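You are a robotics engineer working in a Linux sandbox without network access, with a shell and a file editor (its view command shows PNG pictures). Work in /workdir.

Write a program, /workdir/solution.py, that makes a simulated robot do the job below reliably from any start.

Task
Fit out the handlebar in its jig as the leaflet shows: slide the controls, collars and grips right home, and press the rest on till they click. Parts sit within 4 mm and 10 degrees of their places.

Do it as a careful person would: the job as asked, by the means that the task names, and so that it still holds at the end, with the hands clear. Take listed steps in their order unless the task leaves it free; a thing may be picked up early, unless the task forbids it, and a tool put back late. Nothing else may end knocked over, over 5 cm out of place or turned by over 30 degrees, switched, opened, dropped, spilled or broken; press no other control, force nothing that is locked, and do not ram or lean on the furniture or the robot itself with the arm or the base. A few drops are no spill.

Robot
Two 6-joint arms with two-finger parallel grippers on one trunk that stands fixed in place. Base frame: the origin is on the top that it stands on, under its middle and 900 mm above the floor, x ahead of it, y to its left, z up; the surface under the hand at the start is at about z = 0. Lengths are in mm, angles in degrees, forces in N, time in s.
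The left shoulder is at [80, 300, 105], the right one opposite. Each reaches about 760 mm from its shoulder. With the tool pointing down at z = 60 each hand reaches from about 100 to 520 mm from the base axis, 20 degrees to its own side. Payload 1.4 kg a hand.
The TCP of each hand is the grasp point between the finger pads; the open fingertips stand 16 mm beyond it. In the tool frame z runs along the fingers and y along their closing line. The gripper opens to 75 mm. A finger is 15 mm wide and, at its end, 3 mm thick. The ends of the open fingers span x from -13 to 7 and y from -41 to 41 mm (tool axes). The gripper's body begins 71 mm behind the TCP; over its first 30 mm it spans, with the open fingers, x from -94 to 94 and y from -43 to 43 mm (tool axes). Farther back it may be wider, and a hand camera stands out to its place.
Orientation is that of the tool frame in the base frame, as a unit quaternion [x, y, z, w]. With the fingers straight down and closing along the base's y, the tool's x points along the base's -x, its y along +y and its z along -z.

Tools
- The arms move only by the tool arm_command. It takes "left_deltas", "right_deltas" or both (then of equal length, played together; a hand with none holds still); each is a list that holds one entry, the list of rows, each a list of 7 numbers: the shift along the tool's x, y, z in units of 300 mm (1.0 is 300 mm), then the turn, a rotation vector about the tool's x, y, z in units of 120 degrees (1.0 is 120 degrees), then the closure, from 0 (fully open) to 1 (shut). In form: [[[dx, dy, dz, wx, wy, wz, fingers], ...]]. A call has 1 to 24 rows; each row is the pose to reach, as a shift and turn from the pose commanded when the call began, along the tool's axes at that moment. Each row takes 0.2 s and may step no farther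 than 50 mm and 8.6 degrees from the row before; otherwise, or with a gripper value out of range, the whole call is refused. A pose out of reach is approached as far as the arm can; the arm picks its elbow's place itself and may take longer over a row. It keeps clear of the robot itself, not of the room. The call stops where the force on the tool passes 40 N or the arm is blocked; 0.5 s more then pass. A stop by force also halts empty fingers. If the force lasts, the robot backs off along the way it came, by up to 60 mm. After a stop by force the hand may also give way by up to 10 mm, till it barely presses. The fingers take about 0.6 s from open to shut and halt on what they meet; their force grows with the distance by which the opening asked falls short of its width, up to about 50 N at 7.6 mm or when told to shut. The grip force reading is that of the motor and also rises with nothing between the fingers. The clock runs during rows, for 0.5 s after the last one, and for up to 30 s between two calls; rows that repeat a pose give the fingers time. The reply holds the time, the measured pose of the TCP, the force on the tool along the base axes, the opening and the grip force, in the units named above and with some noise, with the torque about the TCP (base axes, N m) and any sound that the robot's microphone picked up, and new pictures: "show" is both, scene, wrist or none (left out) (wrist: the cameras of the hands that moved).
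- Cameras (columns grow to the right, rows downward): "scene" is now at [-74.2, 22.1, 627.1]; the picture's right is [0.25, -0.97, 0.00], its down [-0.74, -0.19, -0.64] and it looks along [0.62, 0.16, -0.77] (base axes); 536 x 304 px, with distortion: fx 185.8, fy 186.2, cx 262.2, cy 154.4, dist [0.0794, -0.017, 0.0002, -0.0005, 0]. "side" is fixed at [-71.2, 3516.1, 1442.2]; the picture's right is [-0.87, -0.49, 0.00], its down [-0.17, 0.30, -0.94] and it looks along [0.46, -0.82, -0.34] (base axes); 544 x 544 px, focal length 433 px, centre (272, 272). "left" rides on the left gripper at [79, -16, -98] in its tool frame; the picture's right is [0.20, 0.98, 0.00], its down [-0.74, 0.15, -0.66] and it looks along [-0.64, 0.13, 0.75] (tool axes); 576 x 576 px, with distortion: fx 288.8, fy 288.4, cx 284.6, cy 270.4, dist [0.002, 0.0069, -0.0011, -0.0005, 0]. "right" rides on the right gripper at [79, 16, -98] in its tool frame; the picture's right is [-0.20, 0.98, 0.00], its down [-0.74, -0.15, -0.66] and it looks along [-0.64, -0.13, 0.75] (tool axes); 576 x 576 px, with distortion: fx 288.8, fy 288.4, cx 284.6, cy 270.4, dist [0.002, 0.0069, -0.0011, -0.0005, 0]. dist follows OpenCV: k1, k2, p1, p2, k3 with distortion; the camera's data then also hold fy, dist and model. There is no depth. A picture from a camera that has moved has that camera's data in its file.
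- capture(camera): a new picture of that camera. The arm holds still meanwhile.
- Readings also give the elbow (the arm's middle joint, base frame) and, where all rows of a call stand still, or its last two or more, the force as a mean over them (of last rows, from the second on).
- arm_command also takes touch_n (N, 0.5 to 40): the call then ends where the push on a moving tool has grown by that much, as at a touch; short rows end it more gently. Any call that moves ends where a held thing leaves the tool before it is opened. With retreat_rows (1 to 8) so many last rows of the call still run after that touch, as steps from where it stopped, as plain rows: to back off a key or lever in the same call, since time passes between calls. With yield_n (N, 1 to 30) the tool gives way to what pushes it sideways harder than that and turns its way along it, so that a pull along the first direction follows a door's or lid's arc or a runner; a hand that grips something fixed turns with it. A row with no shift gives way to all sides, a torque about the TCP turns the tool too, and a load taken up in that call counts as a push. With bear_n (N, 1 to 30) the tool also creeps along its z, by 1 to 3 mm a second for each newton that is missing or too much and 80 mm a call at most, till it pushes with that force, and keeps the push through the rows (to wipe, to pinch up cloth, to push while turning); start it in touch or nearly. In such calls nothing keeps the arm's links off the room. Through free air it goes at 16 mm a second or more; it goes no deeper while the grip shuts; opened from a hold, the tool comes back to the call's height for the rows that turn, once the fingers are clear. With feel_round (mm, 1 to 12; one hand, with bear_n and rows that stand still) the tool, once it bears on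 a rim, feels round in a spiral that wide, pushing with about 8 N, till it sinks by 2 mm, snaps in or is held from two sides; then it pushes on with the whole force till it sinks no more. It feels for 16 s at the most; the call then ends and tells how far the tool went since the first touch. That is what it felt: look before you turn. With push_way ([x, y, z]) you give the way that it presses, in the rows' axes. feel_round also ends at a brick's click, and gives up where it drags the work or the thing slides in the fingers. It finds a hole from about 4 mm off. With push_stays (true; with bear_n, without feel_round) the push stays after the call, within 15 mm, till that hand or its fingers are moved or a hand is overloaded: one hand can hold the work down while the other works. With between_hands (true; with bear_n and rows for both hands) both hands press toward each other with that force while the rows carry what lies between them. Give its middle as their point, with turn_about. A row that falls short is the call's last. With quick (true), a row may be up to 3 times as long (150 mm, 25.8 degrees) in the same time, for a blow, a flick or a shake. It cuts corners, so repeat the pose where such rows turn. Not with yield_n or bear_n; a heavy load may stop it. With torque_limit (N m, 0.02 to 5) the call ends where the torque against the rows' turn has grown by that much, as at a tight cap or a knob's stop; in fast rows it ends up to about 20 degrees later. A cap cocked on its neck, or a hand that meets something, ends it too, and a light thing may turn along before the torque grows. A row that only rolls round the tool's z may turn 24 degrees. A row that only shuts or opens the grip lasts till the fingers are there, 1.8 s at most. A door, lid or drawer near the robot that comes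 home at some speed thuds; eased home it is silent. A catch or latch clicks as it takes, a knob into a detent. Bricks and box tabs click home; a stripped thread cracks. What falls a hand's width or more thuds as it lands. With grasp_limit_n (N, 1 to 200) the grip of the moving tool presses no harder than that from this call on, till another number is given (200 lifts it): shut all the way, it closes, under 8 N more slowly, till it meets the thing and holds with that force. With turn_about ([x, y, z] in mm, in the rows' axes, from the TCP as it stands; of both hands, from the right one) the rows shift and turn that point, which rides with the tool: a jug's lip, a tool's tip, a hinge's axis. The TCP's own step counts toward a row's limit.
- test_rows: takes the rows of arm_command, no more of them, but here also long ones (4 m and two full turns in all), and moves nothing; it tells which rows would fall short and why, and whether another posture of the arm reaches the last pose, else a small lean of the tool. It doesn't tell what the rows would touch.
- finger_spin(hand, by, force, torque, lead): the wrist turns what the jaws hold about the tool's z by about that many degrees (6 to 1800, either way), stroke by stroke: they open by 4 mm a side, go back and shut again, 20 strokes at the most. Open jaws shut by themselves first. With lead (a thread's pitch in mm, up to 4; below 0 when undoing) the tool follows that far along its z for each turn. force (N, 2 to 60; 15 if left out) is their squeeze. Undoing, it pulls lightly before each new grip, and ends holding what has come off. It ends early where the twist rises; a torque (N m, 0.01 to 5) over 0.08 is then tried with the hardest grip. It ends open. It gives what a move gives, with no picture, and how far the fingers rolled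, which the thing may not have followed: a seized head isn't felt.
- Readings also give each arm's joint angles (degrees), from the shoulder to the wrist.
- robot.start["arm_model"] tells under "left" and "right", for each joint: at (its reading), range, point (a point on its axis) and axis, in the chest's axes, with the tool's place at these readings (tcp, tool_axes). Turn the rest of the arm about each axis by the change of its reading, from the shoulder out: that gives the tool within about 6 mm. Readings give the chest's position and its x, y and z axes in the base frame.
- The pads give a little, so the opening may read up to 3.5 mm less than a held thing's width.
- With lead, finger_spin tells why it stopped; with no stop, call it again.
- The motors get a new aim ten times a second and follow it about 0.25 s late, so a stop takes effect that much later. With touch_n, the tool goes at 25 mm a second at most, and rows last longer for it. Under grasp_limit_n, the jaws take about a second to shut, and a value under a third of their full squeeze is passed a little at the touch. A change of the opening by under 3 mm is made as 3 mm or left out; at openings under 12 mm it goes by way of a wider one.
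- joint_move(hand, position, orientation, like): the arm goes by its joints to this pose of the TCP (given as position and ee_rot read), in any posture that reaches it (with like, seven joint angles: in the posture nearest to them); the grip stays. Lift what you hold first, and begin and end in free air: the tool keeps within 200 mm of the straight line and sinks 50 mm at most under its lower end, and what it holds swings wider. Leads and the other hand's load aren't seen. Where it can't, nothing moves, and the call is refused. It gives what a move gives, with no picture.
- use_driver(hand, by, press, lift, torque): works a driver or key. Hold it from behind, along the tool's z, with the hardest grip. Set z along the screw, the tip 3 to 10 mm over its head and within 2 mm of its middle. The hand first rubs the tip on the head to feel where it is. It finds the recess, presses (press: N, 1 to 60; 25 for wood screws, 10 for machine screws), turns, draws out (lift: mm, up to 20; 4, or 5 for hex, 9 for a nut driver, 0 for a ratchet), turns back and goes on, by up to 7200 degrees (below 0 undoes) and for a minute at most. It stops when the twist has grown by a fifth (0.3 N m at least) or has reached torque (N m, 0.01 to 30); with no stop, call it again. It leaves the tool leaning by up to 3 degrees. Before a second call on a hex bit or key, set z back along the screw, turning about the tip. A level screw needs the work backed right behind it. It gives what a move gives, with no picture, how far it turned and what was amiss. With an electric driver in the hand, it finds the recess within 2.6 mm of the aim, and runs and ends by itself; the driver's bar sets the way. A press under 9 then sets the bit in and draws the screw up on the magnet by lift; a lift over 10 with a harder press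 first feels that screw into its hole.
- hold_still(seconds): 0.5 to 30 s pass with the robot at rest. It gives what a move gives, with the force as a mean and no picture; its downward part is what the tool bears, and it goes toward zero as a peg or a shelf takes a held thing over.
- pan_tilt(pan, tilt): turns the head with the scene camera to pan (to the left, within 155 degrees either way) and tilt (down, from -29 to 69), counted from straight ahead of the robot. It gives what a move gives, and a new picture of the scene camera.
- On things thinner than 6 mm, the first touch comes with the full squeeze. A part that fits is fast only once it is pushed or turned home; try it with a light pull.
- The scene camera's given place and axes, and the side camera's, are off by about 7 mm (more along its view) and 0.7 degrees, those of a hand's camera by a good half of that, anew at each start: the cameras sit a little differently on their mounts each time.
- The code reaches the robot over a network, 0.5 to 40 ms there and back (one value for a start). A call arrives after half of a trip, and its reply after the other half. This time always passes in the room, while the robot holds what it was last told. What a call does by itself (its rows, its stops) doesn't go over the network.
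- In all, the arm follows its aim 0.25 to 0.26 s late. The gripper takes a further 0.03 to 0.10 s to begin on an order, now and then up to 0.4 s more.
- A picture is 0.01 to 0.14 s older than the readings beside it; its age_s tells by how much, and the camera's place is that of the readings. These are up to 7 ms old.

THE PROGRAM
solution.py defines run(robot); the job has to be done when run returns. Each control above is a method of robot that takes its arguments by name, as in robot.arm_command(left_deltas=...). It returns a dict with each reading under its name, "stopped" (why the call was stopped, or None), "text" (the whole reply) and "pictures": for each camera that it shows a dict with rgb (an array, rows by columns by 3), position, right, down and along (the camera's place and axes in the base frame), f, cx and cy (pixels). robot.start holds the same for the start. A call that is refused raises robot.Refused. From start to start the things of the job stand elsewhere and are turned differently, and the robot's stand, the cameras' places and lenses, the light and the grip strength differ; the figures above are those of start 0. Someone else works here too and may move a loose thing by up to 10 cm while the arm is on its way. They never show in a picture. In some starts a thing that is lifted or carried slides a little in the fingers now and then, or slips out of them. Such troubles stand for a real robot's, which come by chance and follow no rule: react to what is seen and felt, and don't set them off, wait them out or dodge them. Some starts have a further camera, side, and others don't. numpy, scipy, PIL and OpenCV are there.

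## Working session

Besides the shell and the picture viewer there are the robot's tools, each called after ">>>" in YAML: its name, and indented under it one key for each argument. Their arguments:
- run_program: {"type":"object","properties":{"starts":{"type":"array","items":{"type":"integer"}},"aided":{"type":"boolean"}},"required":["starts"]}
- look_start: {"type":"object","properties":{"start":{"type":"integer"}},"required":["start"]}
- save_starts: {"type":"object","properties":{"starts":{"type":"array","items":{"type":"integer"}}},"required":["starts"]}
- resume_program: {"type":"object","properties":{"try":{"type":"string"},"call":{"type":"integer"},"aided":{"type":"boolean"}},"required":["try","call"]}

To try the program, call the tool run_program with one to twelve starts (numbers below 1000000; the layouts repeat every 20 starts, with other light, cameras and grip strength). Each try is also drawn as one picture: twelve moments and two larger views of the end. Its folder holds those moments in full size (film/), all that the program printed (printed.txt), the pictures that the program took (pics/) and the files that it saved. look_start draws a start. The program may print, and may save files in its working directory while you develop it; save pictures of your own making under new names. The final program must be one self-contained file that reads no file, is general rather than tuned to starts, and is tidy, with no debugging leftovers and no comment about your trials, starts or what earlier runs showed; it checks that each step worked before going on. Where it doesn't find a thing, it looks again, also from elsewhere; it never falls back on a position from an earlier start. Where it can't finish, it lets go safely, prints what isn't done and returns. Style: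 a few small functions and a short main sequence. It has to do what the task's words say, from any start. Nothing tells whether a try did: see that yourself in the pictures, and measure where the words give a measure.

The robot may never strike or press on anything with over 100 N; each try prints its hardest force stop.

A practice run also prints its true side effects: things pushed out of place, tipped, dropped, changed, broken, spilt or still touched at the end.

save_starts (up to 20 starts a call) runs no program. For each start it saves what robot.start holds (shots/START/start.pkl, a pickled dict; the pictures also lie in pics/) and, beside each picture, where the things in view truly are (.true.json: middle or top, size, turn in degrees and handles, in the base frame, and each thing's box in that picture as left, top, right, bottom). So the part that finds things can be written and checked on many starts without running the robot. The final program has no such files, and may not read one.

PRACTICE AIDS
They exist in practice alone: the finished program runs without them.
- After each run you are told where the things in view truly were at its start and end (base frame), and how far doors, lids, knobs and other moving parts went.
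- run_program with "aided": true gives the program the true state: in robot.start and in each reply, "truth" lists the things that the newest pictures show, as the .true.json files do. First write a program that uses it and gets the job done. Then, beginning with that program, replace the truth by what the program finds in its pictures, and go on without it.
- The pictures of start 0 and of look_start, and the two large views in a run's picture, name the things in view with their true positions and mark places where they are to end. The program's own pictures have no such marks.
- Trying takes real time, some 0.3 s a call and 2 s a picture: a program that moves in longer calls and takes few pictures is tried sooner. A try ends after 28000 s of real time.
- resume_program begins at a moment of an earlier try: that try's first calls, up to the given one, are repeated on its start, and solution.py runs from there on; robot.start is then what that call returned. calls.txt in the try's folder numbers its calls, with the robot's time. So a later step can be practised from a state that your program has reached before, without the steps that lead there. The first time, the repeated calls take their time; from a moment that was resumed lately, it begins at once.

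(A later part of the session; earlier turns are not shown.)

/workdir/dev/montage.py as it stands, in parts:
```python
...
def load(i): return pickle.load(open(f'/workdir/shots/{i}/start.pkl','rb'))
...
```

View /workdir/dev/m0.png

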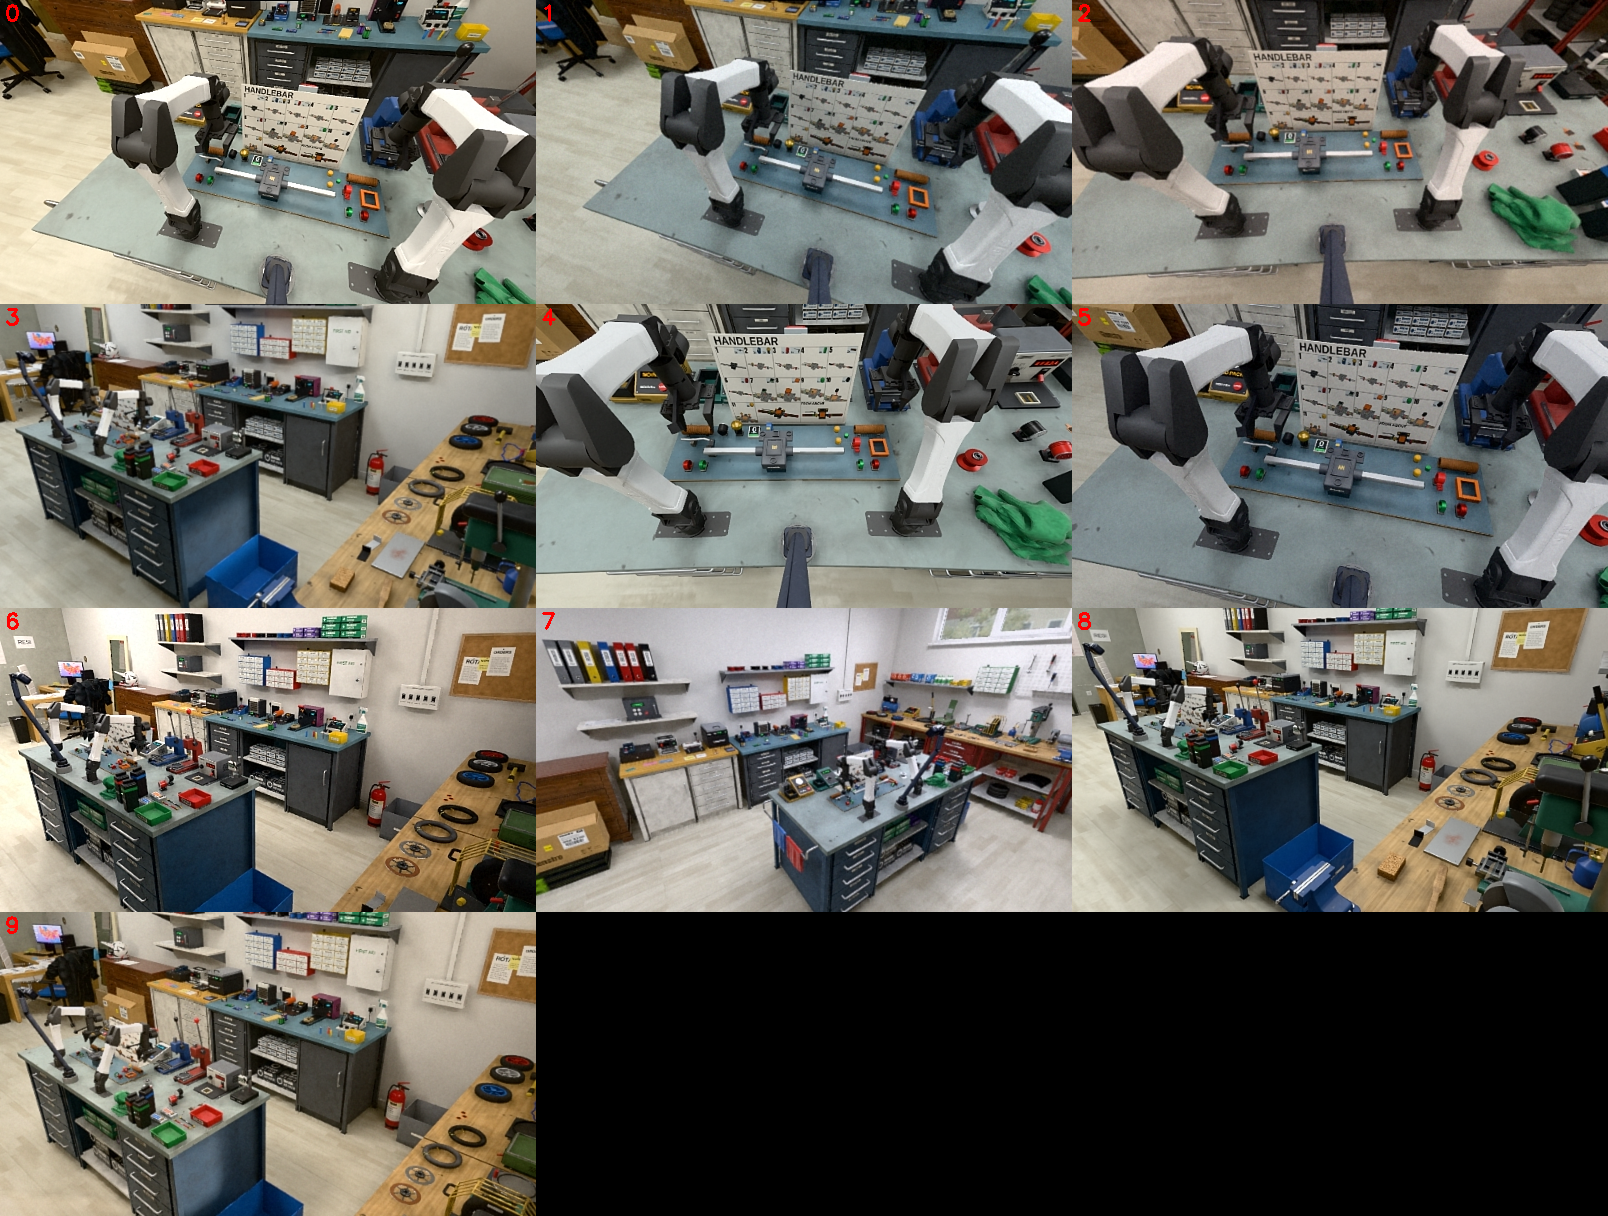

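```bash
cd /workdir; cat > dev/lib0.py <<'E'
import numpy as np, cv2, pickle, json
from scipy.spatial.transform import Rotation as Rot
DOWN = np.diag([-1.0, 1.0, -1.0])
def rot(ax, deg): return Rot.from_euler(ax, deg, degrees=True).as_matrix()
def ori(yaw=0, pitch=0, roll=0):
    # pitch>0: fingers point forward (+x before the yaw); roll>0: fingers point to +y
    return rot('z', yaw) @ rot('x', roll) @ rot('y', -pitch) @ DOWN
class Arm:
    def __init__(s, robot, side):
        s.robot, s.side = robot, side
        s.note(robot.start); s.cp, s.cR = s.p.copy(), s.R.copy(); s.g = 0.0
    def note(s, r):
        s.r = r
        s.p = np.array(r[s.side+'_position'], float); s.R = Rot.from_quat(r[s.side+'_ee_rot']).as_matrix()
        s.f = np.array(r[s.side+'_force']); s.op = r[s.side+'_opening']
    def go(s, p=None, R=None, g=None, step=35, astep=8, hold=0, **kw):
        p = s.cp if p is None else np.array(p, float); R = s.cR if R is None else R
        g = s.g if g is None else g
        while True:
            d = s.cR.T @ (p - s.cp); w = Rot.from_matrix(s.cR.T @ R).as_rotvec(degrees=True)
            n = int(max(1, np.ceil(np.linalg.norm(d)/step), np.ceil(np.linalg.norm(w)/astep)))
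            m = min(n, 24-hold)
            rows = [[*(d*k/n/300), *(w*k/n/120), g] for k in range(1, m+1)]
            rows += [rows[-1]]*hold
            r = s.robot.arm_command(**{s.side+'_deltas': [[[float(v) for v in q] for q in rows]]}, **kw)
            s.note(r); s.g = g
            s.cp = s.cp + s.cR @ d*m/n; s.cR = s.cR @ Rot.from_rotvec(w*m/n, degrees=True).as_matrix()
            if r['stopped']: print('STOP', r['stopped']); s.cp, s.cR = s.p.copy(), s.R.copy(); return r
            if m == n: return r
    def show(s, tag=''):
        e = Rot.from_matrix(s.R @ s.cR.T).as_rotvec(degrees=True)
        print(tag, s.side, 'p', s.p, 'err', np.round(s.p-s.cp, 1), 'aerr', np.round(e, 1), 'f', s.f, 'op', s.op, 'q', s.r[s.side+'_joint angles'])
    def snap(s, name):
        r = s.robot.capture(camera=s.side)
        pic = r['pictures'][s.side]
        pickle.dump(dict(pic=pic, p=s.p, R=s.R, q=s.r[s.side+'_joint angles'], op=s.op, side=s.side), open(name+'.pkl', 'wb'))
        return r
E
cat > dev/ex1.py <<'E'
def run(robot):
    L, R = Arm(robot, 'left'), Arm(robot, 'right')
    i = 0
    r = L.go([280, 200, 190], ori(0, 20)); print(r['text']); print([k for k in r])
    for p, o in [([300,150,220], ori(0,55)), ([340,150,260], ori(0,55)), ([340,150,190], ori(0,55)), ([340,50,190], ori(0,55)), ([340,50,260], ori(0,55)),
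                 ([300,50,200], ori(0,0)), ([290,50,140], ori(0,-20)), ([330,180,150], ori(0,-20)), ([330,300,150], ori(0,-20)), ([260,330,130], ori(0,0))]:
        L.go(p, o); L.show(); r = L.snap(f'v{i:02d}'); i += 1
    print(r['text'], [k for k in r])
    R.go([300, -200, 200], ori(0, 20))
    for p, o in [([340,-60,260], ori(0,55)), ([340,-60,190], ori(0,55)), ([300,0,200], ori(0,0)), ([300,-60,150], ori(0,-20)), ([330,-200,150], ori(0,-20)), ([280,-200,150], ori(0,0)),]:
        R.go(p, o); R.show(); R.snap(f'v{i:02d}'); i += 1
E
cat dev/lib0.py dev/ex1.py > solution.py
```

```text
(no output)
```

>>> run_program:
  starts: [0]
  aided: true

```text
start 0: the program ran to its end; ended at 22 s after 34 calls; force stops 0; side effects: none; picture: runs/003_start0/film.png
truly, at the start (base frame, mm): brass bell middle [374.0, 212.0, 42.0], turned -90.0 degrees; hand brake lever middle [309.0, 340.0, 33.0], turned -90.0 degrees; light switch middle [381.0, 102.0, 35.0], turned -90.0 degrees; thumb throttle middle [310.0, -200.0, 33.0], turned -90.0 degrees; grip collar middle [240.0, 308.0, 28.0], turned 162.0 degrees; ribbed grip middle [382.0, 358.0, 28.0], turned 180.0 degrees; grip collar middle [240.0, -204.0, 28.0], turned -5.0 degrees; ribbed grip middle [382.0, -254.0, 28.0], turned -180.0 degrees; bar end cap middle [240.0, 356.0, 28.0], turned 174.0 degrees; bar end cap middle [240.0, -252.0, 28.0], turned 174.0 degrees; speed display middle [378.0, 158.0, 19.0], turned -90.0 degrees; display cover middle [308.0, -276.0, 21.0], turned -90.0 degrees; power key middle [360.0, -174.0, 20.0], turned -90.0 degrees; front lamp middle [379.0, 267.0, 32.0], turned -90.0 degrees; turn signal middle [336.0, -142.0, 24.0], turned -90.0 degrees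; turn signal middle [388.0, -142.0, 24.0], turned -90.0 degrees
truly, at the end (base frame, mm): brass bell middle [374.0, 212.0, 42.0], turned -90.0 degrees; hand brake lever middle [309.0, 340.0, 33.0], turned -90.0 degrees; light switch middle [381.0, 102.0, 35.0], turned -90.0 degrees; thumb throttle middle [310.0, -200.0, 33.0], turned -90.0 degrees; grip collar middle [240.0, 308.0, 28.0], turned 162.0 degrees; ribbed grip middle [382.0, 358.0, 28.0], turned 180.0 degrees; grip collar middle [240.0, -204.0, 28.0], turned -5.0 degrees; ribbed grip middle [382.0, -254.0, 28.0], turned -180.0 degrees; bar end cap middle [240.0, 356.0, 28.0], turned 174.0 degrees; bar end cap middle [240.0, -252.0, 28.0], turned 174.0 degrees; speed display middle [378.0, 158.0, 19.0], turned -90.0 degrees; display cover middle [308.0, -276.0, 21.0], turned -90.0 degrees; power key middle [360.0, -174.0, 20.0], turned -90.0 degrees; front lamp middle [379.0, 267.0, 32.0], turned -90.0 degrees; turn signal middle [336.0, -142.0, 24.0], turned -90.0 degrees; turn signal middle [388.0, -142.0, 24.0], turned -90.0 degrees
"left joints allow a turn about the tool's z of", 'chest position', 'chest axes', 'head pan, tilt', 'truth', 'pictures']
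 left p [298.1 148.2 218.4] err [-1.9 -1.8 -1.6] aerr [ 0.6  2.1 -1.1] f [ 1.7 -1.7  2.6] op 75.1 q [48.8, -25.2, 0.0, 113.9, 49.8, 126.4, 33.2]
 left p [337.9 152.9 257.7] err [-2.1  2.9 -2.3] aerr [-0.6 -0.5  1.2] f [-1.7  0.8 -2.3] op 75.1 q [41.7, -19.8, 0.0, 103.8, 48.9, 123.8, 28.2]
 left p [334.9 154.6 182.4] err [-5.1  4.6 -7.6] aerr [2.  2.5 0.3] f [ 0.8 -3.   0.6] op 75.1 q [41.6, -21.1, 0.0, 120.1, 37.7, 123.0, 27.4]
 left p [339.8  49.4 184. ] err [-0.2 -0.6 -6. ] aerr [-0.3  0.7 -1.9] f [-0.3  2.5 -2.4] op 75.1 q [55.3, -4.4, 0.0, 106.9, 37.6, 130.6, 38.4]
 left p [345.1  47.3 268.1] err [ 5.1 -2.7  8.1] aerr [-2.9 -1.5 -0.6] f [ 0.8  4.3 -1.9] op 75.1 q [55.1, -2.2, 0.0, 87.0, 52.5, 131.5, 39.2]
 left p [316.2  51.7 220.8] err [16.2  1.7 20.8] aerr [  0.2 -21.   -0.6] f [-3.6  4.  -4.1] op 75.1 q [46.3, 16.8, 0.0, 62.2, 86.2, 105.1, 43.9]
 left p [316.5  52.6 210.1] err [26.5  2.6 70.1] aerr [ -0.1 -36.8   0.5] f [-2.6  2.6 -2.7] op 75.1 q [44.5, 18.6, 0.0, 62.1, 87.1, 101.5, 43.8]
 left p [352.8 180.4 233.3] err [22.8  0.4 83.3] aerr [  0.7 -36.5   1.9] f [ 3.6 -1.6  2.5] op 75.1 q [22.6, 10.0, 0.0, 67.5, 87.4, 96.8, 23.7]
 left p [343.4 304.1 233.3] err [13.4  4.1 83.3] aerr [  0.9 -34.6   1.8] f [ 3.1 -0.2  2.7] op 75.1 q [-0.6, 3.8, 0.0, 74.5, 87.1, 90.7, 1.3]
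 left p [286.3 332.1 177.1] err [26.3  2.1 47.1] aerr [ -0.  -32.4   1.6] f [ 1.1 -0.5  1.5] op 75.1 q [-10.4, -28.4, 0.0, 116.9, 59.5, 84.8, -7.3]
taken ['stopped', 'text', 'taken', 'truth', 'pictures']
 right p [327.9 -62.5 248. ] err [-12.1  -2.5 -12. ] aerr [-1.5  3.3  2.3] f [-0.7 -2.8 -1.2] op 75.1 q [55.2, -3.5, 0.0, 89.7, 57.2, 129.3, 38.6]
 right p [335.1 -61.4 176.4] err [ -4.9  -1.4 -13.6] aerr [-3.2  2.8  0.7] f [1.3 3.8 0.4] op 75.1 q [55.2, -3.5, 0.0, 106.2, 42.1, 131.5, 39.2]
 right p [311.4 -17.6 196.2] err [ 11.4 -17.6  -3.8] aerr [  0. -17.   1.] f [-3.1 -2.8 -2.2] op 75.1 q [49.1, 23.4, 0.0, 58.7, 86.5, 102.7, 46.8]
 right p [323.2 -53.5 174.9] err [23.2  6.5 24.9] aerr [  0.1 -27.2  -1.7] f [-0.9  0.5  1.4] op 75.1 q [40.6, 24.0, 0.0, 62.9, 87.4, 94.5, 41.9]
 right p [ 345.  -192.6  175.7] err [15.   7.4 25.7] aerr [ -1.2 -24.2  -1.7] f [2.5 0.9 2. ] op 75.1 q [19.0, 14.1, 0.0, 76.5, 85.7, 92.4, 20.7]
 right p [ 288.9 -192.8  158. ] err [8.9 7.2 8. ] aerr [  0.7 -21.6   1.6] f [0.7 0.5 1.6] op 75.1 q [26.8, -13.3, 0.0, 108.8, 64.7, 98.7, 23.8]
```

```bash
cd /workdir; ls runs/003_start0 runs/003_start0/pics; head -30 runs/003_start0/printed.txt; head -5 runs/003_start0/calls.txt
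```

```text
runs/003_start0:
calls.txt
film
film.png
pics
printed.txt
solution.py
v00.pkl
v01.pkl
v02.pkl
v03.pkl
v04.pkl
v05.pkl
v06.pkl
v07.pkl
v08.pkl
v09.pkl
v10.pkl
v11.pkl
v12.pkl
v13.pkl
v14.pkl
v15.pkl

runs/003_start0/pics:
000_left.json
000_left.png
000_right.json
000_right.png
000_scene.json
000_scene.png
000_side.json
000_side.png
003_left.json
003_left.png
005_left.json
005_left.png
007_left.json
007_left.png
010_left.json
010_left.png
012_left.json
012_left.png
014_left.json
014_left.png
016_left.json
016_left.png
018_left.json
018_left.png
021_left.json
021_left.png
023_left.json
023_left.png
026_right.json
026_right.png
029_right.json
029_right.png
031_right.json
031_right.png
033_right.json
033_right.png
035_right.json
035_right.png
038_right.json
038_right.png
time: 1.4
left_position: [274.5, 200.5, 185.3]
left_ee_rot: [0.022, 0.988, -0.004, 0.15]
left_force: [-0.4, -0.2, -0.9]
left_moment: [0.06, 0.02, -0.06]
left_opening: 75.1
left_gripper_force: 0.1
left_joint angles: [25.6, -11.9, 0.0, 100.8, 75.1, 96.7, 22.2]
left_elbow: [29.0, 314.9, 363.0]
right_position: [396.8, -293.1, 126.8]
right_ee_rot: [0.004, 1.0, 0.008, -0.01]
right_force: [0.4, -0.7, 1.0]
right_moment: [-0.02, -0.05, 0.0]
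right_opening: 75.1
right_gripper_force: 0.1
right_joint angles: [0.6, 25.6, 0.0, 72.9, 82.6, 89.1, 1.1]
right_elbow: [194.1, -299.1, 342.9]
left joints allow a turn about the tool's z of: [150.0, -90.0]
chest position: [-0.2, 0.0, 104.9]
chest axes: [[1.0, 0.0, 0.0], [0.0, 1.0, 0.0], [0.0, 0.0, 1.0]]
head pan, tilt: [14.4, 50.1]
['stopped', 'text', 'time', 'left_position', 'left_ee_rot', 'left_force', 'left_moment', 'left_opening', 'left_gripper_force', 'left_joint angles', 'left_elbow', 'right_position', 'right_ee_rot', 'right_force', 'right_moment', 'right_opening', 'right_gripper_force', 'right_joint angles', 'right_elbow', "left joints allow a turn about the tool's z of", 'chest position', 'chest axes', 'head pan, tilt', 'truth', 'pictures']
 left p [298.1 148.2 218.4] err [-1.9 -1.8 -1.6] aerr [ 0.6  2.1 -1.1] f [ 1.7 -1.7  2.6] op 75.1 q [48.8, -25.2, 0.0, 113.9, 49.8, 126.4, 33.2]
 left p [337.9 152.9 257.7] err [-2.1  2.9 -2.3] aerr [-0.6 -0.5  1.2] f [-1.7  0.8 -2.3] op 75.1 q [41.7, -19.8, 0.0, 103.8, 48.9, 123.8, 28.2]
 left p [334.9 154.6 182.4] err [-5.1  4.6 -7.6] aerr [2.  2.5 0.3] f [ 0.8 -3.   0.6] op 75.1 q [41.6, -21.1, 0.0, 120.1, 37.7, 123.0, 27.4]
 left p [339.8  49.4 184. ] err [-0.2 -0.6 -6. ] aerr [-0.3  0.7 -1.9] f [-0.3  2.5 -2.4] op 75.1 q [55.3, -4.4, 0.0, 106.9, 37.6, 130.6, 38.4]
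 left p [345.1  47.3 268.1] err [ 5.1 -2.7  8.1] aerr [-2.9 -1.5 -0.6] f [ 0.8  4.3 -1.9] op 75.1 q [55.1, -2.2, 0.0, 87.0, 52.5, 131.5, 39.2]
 left p [316.2  51.7 220.8] err [16.2  1.7 20.8] aerr [  0.2 -21.   -0.6] f [-3.6  4.  -4.1] op 75.1 q [46.3, 16.8, 0.0, 62.2, 86.2, 105.1, 43.9]
 left p [316.5  52.6 210.1] err [26.5  2.6 70.1] aerr [ -0.1 -36.8   0.5] f [-2.6  2.6 -2.7] op 75.1 q [44.5, 18.6, 0.0, 62.1, 87.1, 101.5, 43.8]
 left p [352.8 180.4 233.3] err [22.8  0.4 83.3] aerr [  0.7 -36.5   1.9] f [ 3.6 -1.6  2.5] op 75.1 q [22.6, 10.0, 0.0, 67.5, 87.4, 96.8, 23.7]
1 1.4 s arm_command
2 3.0 s arm_command
3 3.0 s capture
4 3.9 s arm_command
5 3.9 s capture
```

```bash
cd /workdir; cat > dev/view.py <<'E'
#!/usr/bin/env python3
# view.py out scale cols file[:x0,y0,x1,y1] ...   (pictures turned by 180 unless NOROT=1; crop in raw px)
import sys, cv2, numpy as np, os
out, sc, cols = sys.argv[1], float(sys.argv[2]), int(sys.argv[3])
ims=[]
for a in sys.argv[4:]:
    f,*c=a.split(':'); im=cv2.imread(f)
    if c: x0,y0,x1,y1=map(int,c[0].split(',')); im=im[y0:y1,x0:x1]
    im=cv2.resize(im,None,fx=sc,fy=sc,interpolation=cv2.INTER_CUBIC if sc>1 else cv2.INTER_AREA)
    if not os.environ.get('NOROT'): im=im[::-1,::-1].copy()
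    cv2.putText(im,os.path.basename(f)[:14],(3,14),0,0.5,(0,255,255),1)
    ims.append(im)
H=max(i.shape[0] for i in ims); W=max(i.shape[1] for i in ims)
ims=[cv2.copyMakeBorder(i,0,H-i.shape[0],0,W-i.shape[1],0) for i in ims]
while len(ims)%cols: ims.append(np.zeros_like(ims[0]))
cv2.imwrite(out,np.vstack([np.hstack(ims[r:r+cols]) for r in range(0,len(ims),cols)]))
E
chmod +x dev/view.py; P=runs/003_start0/pics; dev/view.py dev/o.png 1 3 $P/003_left.png $P/007_left.png $P/010_left.png $P/012_left.png $P/026_right.png $P/029_right.png
```

```text
(no output)
```

View /workdir/dev/o.png

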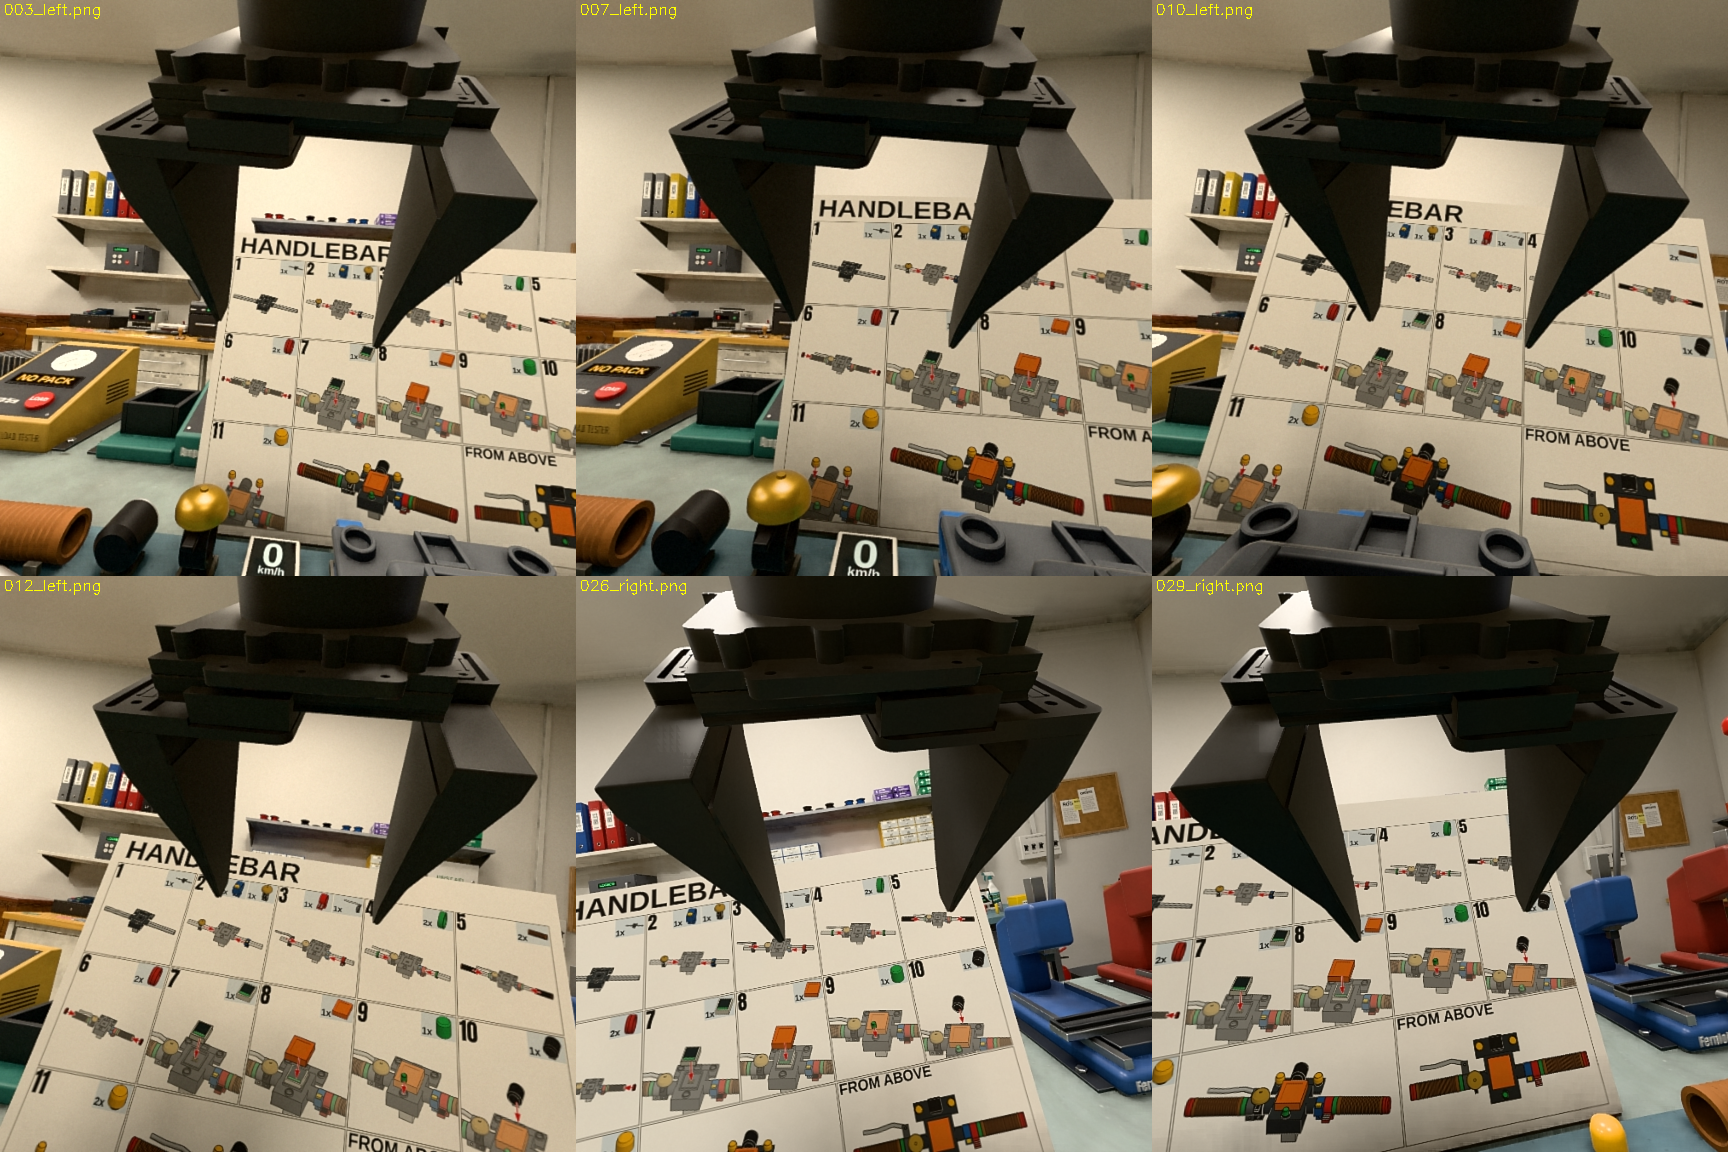

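```bash
cd /workdir; P=runs/003_start0/pics; dev/view.py dev/o.png 3 1 $P/010_left.png:0,10,560,370;  dev/view.py dev/o2.png 1.4 2 $P/014_left.png:0,0,576,400 $P/018_left.png:0,0,576,400 $P/021_left.png:0,0,576,400 $P/033_right.png:0,0,576,400 $P/035_right.png:0,0,576,400 $P/023_left.png:0,0,576,400
```

```text
(no output)
```

View /workdir/dev/o.png

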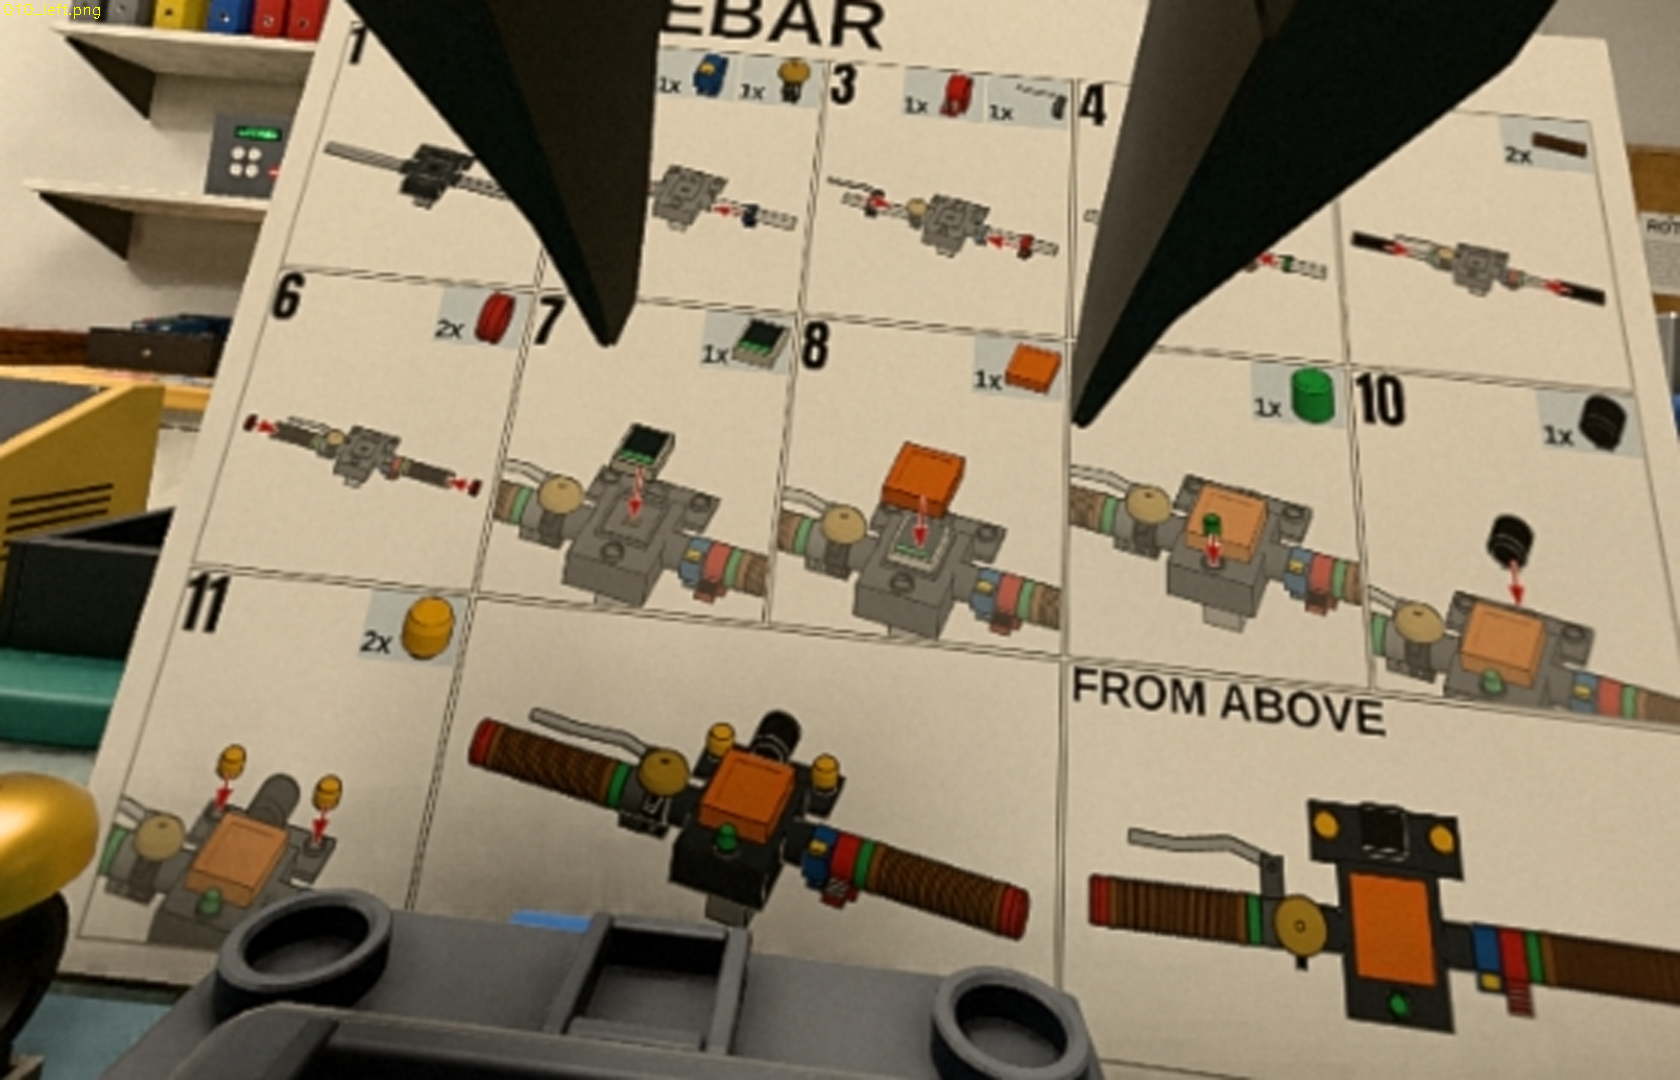

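View /workdir/dev/o2.png

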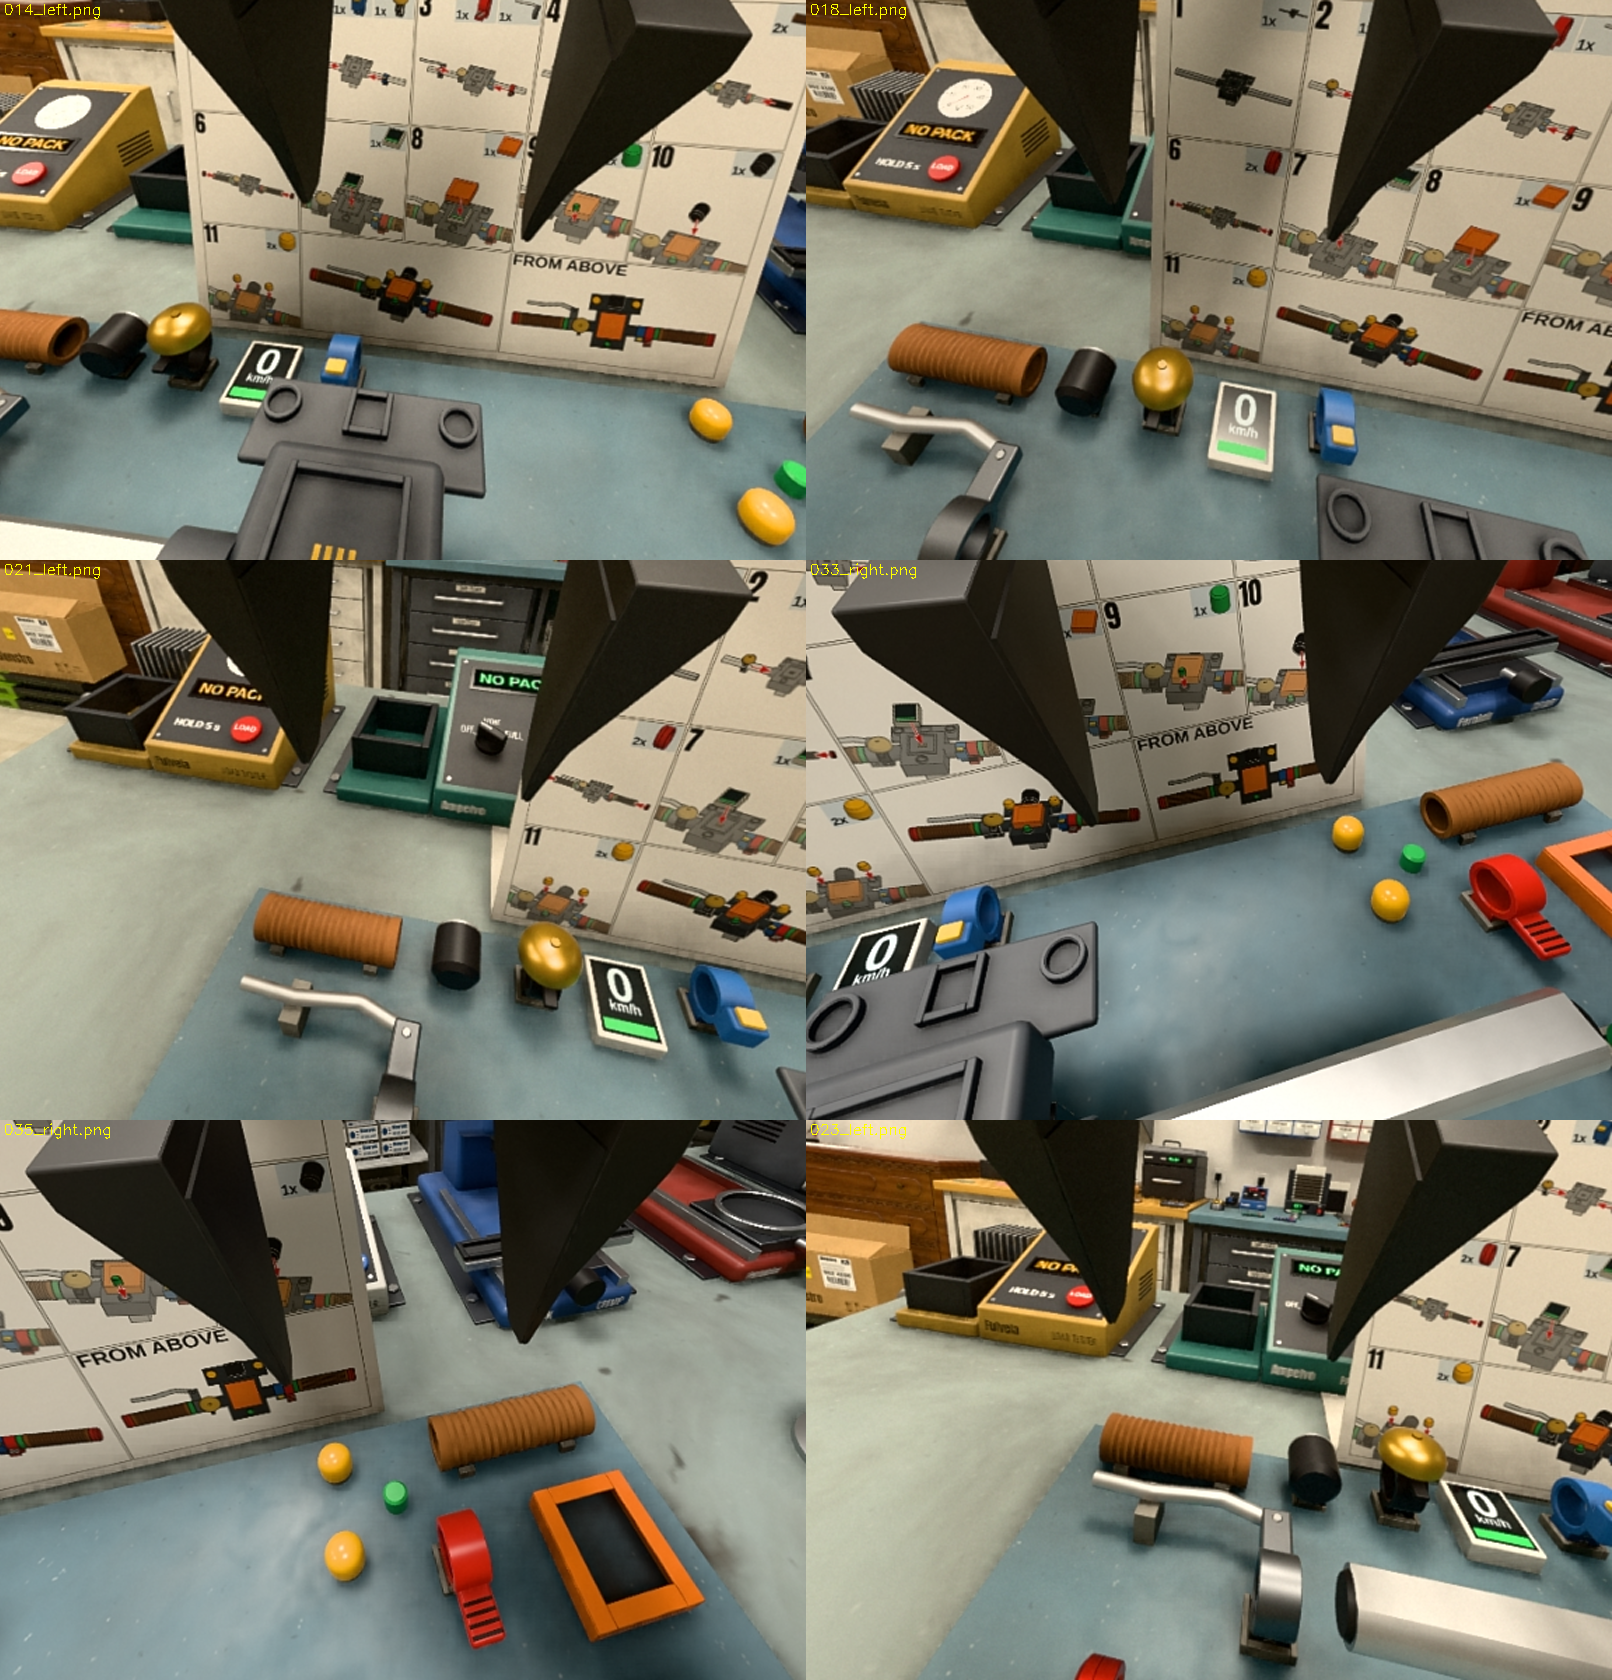

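```bash
cd /workdir
python3 - <<'E'
import pickle,glob,numpy as np
from scipy.spatial.transform import Rotation as Rot
np.set_printoptions(precision=2,suppress=True,linewidth=160)
def fk(m,q,chest):
    R=np.eye(3);t=np.zeros(3)
    for i in range(7):
        a=np.array(m['axis'][i]);p=np.array(m['point'][i])
        Ri=Rot.from_rotvec(a*np.radians(q[i]-m['at'][i])).as_matrix()
        t=t+R@(p-Ri@p);R=R@Ri
    return R@np.array(m['tcp'])+t+chest, R@np.array(m['tool_axes']).T
s=pickle.load(open('shots/0/start.pkl','rb'))
for f in sorted(glob.glob('runs/003_start0/v*.pkl'))[::2]:
    d=pickle.load(open(f,'rb'))
    p,R=fk(s['arm_model'][d['side']],d['q'],np.array([0,0,105]))
    pic=d['pic'];Rc=np.array([pic['right'],pic['down'],pic['along']]).T
    print(p-d['p'],Rot.from_matrix(R@d['R'].T).as_rotvec(degrees=True), d['R'].T@(pic['position']-d['p']), Rot.from_matrix(d['R'].T@Rc).as_rotvec(degrees=True))
for i in range(0,20,2):
    s=pickle.load(open(f'shots/{i}/start.pkl','rb'))
    for side in ['left','right']:
        m=s['arm_model'][side]; pic=s['pictures'][side]
        R=Rot.from_quat(s[side+'_ee_rot']).as_matrix();Rc=np.array([pic['right'],pic['down'],pic['along']]).T
        print(i,side,m['point'][0],R.T@(pic['position']-s[side+'_position']),Rot.from_matrix(R.T@Rc).as_rotvec(degrees=True),pic['f'],pic['fy'],pic['cx'],pic['cy'],pic['dist'][:2]*1)
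E
```

```text
[-0.08  0.37  0.28] [-0.04 -0.06 -0.01] [ 78.78 -16.11 -97.52] [-34.44 -27.95  74.68]
[-0.32  0.1  -0.29] [ 0.03  0.11 -0.  ] [ 78.63 -16.18 -97.56] [-34.45 -27.88  74.63]
[0.17 0.06 0.13] [-0.04 -0.08  0.02] [ 78.84 -15.94 -97.61] [-34.45 -27.97  74.76]
[ 0.17 -0.11 -0.26] [-0.03  0.09  0.07] [ 78.29 -16.61 -97.49] [-34.33 -27.89  74.64]
[-0.19 -0.04  0.01] [ 0.03 -0.02  0.03] [ 78.72 -16.37 -97.48] [-34.44 -27.97  74.62]
[-0.26  0.21 -0.54] [-0.06  0.08  0.05] [ 78.02  16.11 -97.21] [-29.56 -36.25  96.79]
[-0.08 -0.31 -0.19] [-0.05  0.01 -0.02] [ 77.49  16.04 -97.81] [-29.52 -36.17  96.88]
[-0.04 -0.21 -0.13] [-0.09 -0.05  0.06] [ 77.57  16.2  -97.88] [-29.59 -36.3   96.7 ]
0 left [60.0, 300.0, -40.9] [ 78.28 -16.31 -97.59] [-34.37 -27.88  74.65] 288.8 288.4 284.6 270.4 [0.   0.01]
0 right [60.0, -300.0, -40.9] [ 77.73  16.01 -97.92] [-29.57 -36.27  96.74] 288.8 288.4 284.6 270.4 [0.   0.01]
2 left [60.0, 300.0, -40.9] [ 78.51 -15.94 -97.53] [-34.35 -27.93  74.81] 288.8 288.4 284.6 270.4 [0.   0.01]
2 right [60.0, -300.0, -40.9] [ 77.7   17.07 -98.02] [-29.41 -36.26  96.87] 288.8 288.4 284.6 270.4 [0.   0.01]
4 left [60.0, 300.0, -40.9] [ 78.21 -16.11 -97.33] [-34.45 -27.91  74.76] 288.8 288.4 284.6 270.4 [0.   0.01]
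4 right [60.0, -300.0, -40.9] [ 77.44  16.42 -98.05] [-29.59 -36.27  96.88] 288.8 288.4 284.6 270.4 [0.   0.01]
6 left [60.0, 300.0, -40.9] [ 78.32 -16.32 -97.84] [-34.13 -27.84  74.73] 288.8 288.4 284.6 270.4 [0.   0.01]
6 right [60.0, -300.0, -40.9] [ 77.94  15.88 -98.05] [-29.31 -36.21  96.83] 288.8 288.4 284.6 270.4 [0.   0.01]
8 left [60.0, 300.0, -40.9] [ 78.71 -16.31 -97.17] [-34.43 -28.06  74.65] 288.8 288.4 284.6 270.4 [0.   0.01]
8 right [60.0, -300.0, -40.9] [ 79.34  16.47 -97.88] [-29.6  -36.32  96.77] 288.8 288.4 284.6 270.4 [0.   0.01]
10 left [60.0, 300.0, -40.9] [ 78.18 -16.3  -97.55] [-34.3  -27.84  74.84] 288.8 288.4 284.6 270.4 [0.   0.01]
10 right [60.0, -300.0, -40.9] [ 77.6   16.17 -97.97] [-29.38 -36.17  96.89] 288.8 288.4 284.6 270.4 [0.   0.01]
12 left [60.0, 300.0, -40.9] [ 78.44 -16.27 -97.75] [-34.35 -28.02  74.75] 288.8 288.4 284.6 270.4 [0.   0.01]
12 right [60.0, -300.0, -40.9] [ 77.81  16.04 -98.16] [-29.5  -36.29  96.85] 288.8 288.4 284.6 270.4 [0.   0.01]
14 left [60.0, 300.0, -40.9] [ 78.49 -16.8  -97.5 ] [-34.42 -27.93  74.78] 288.8 288.4 284.6 270.4 [0.   0.01]
14 right [60.0, -300.0, -40.9] [ 78.6   15.56 -97.86] [-29.57 -36.25  96.95] 288.8 288.4 284.6 270.4 [0.   0.01]
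16 left [60.0, 300.0, -40.9] [ 78.11 -16.65 -97.25] [-34.33 -27.83  74.69] 288.8 288.4 284.6 270.4 [0.   0.01]
16 right [60.0, -300.0, -40.9] [ 77.77  15.43 -98.08] [-29.6  -36.21  96.84] 288.8 288.4 284.6 270.4 [0.   0.01]
18 left [60.0, 300.0, -40.9] [ 78.48 -16.51 -97.53] [-34.34 -28.04  74.68] 288.8 288.4 284.6 270.4 [0.   0.01]
18 right [60.0, -300.0, -40.9] [ 78.47  14.92 -98.05] [-29.64 -36.3   96.75] 288.8 288.4 284.6 270.4 [0.   0.01]
```

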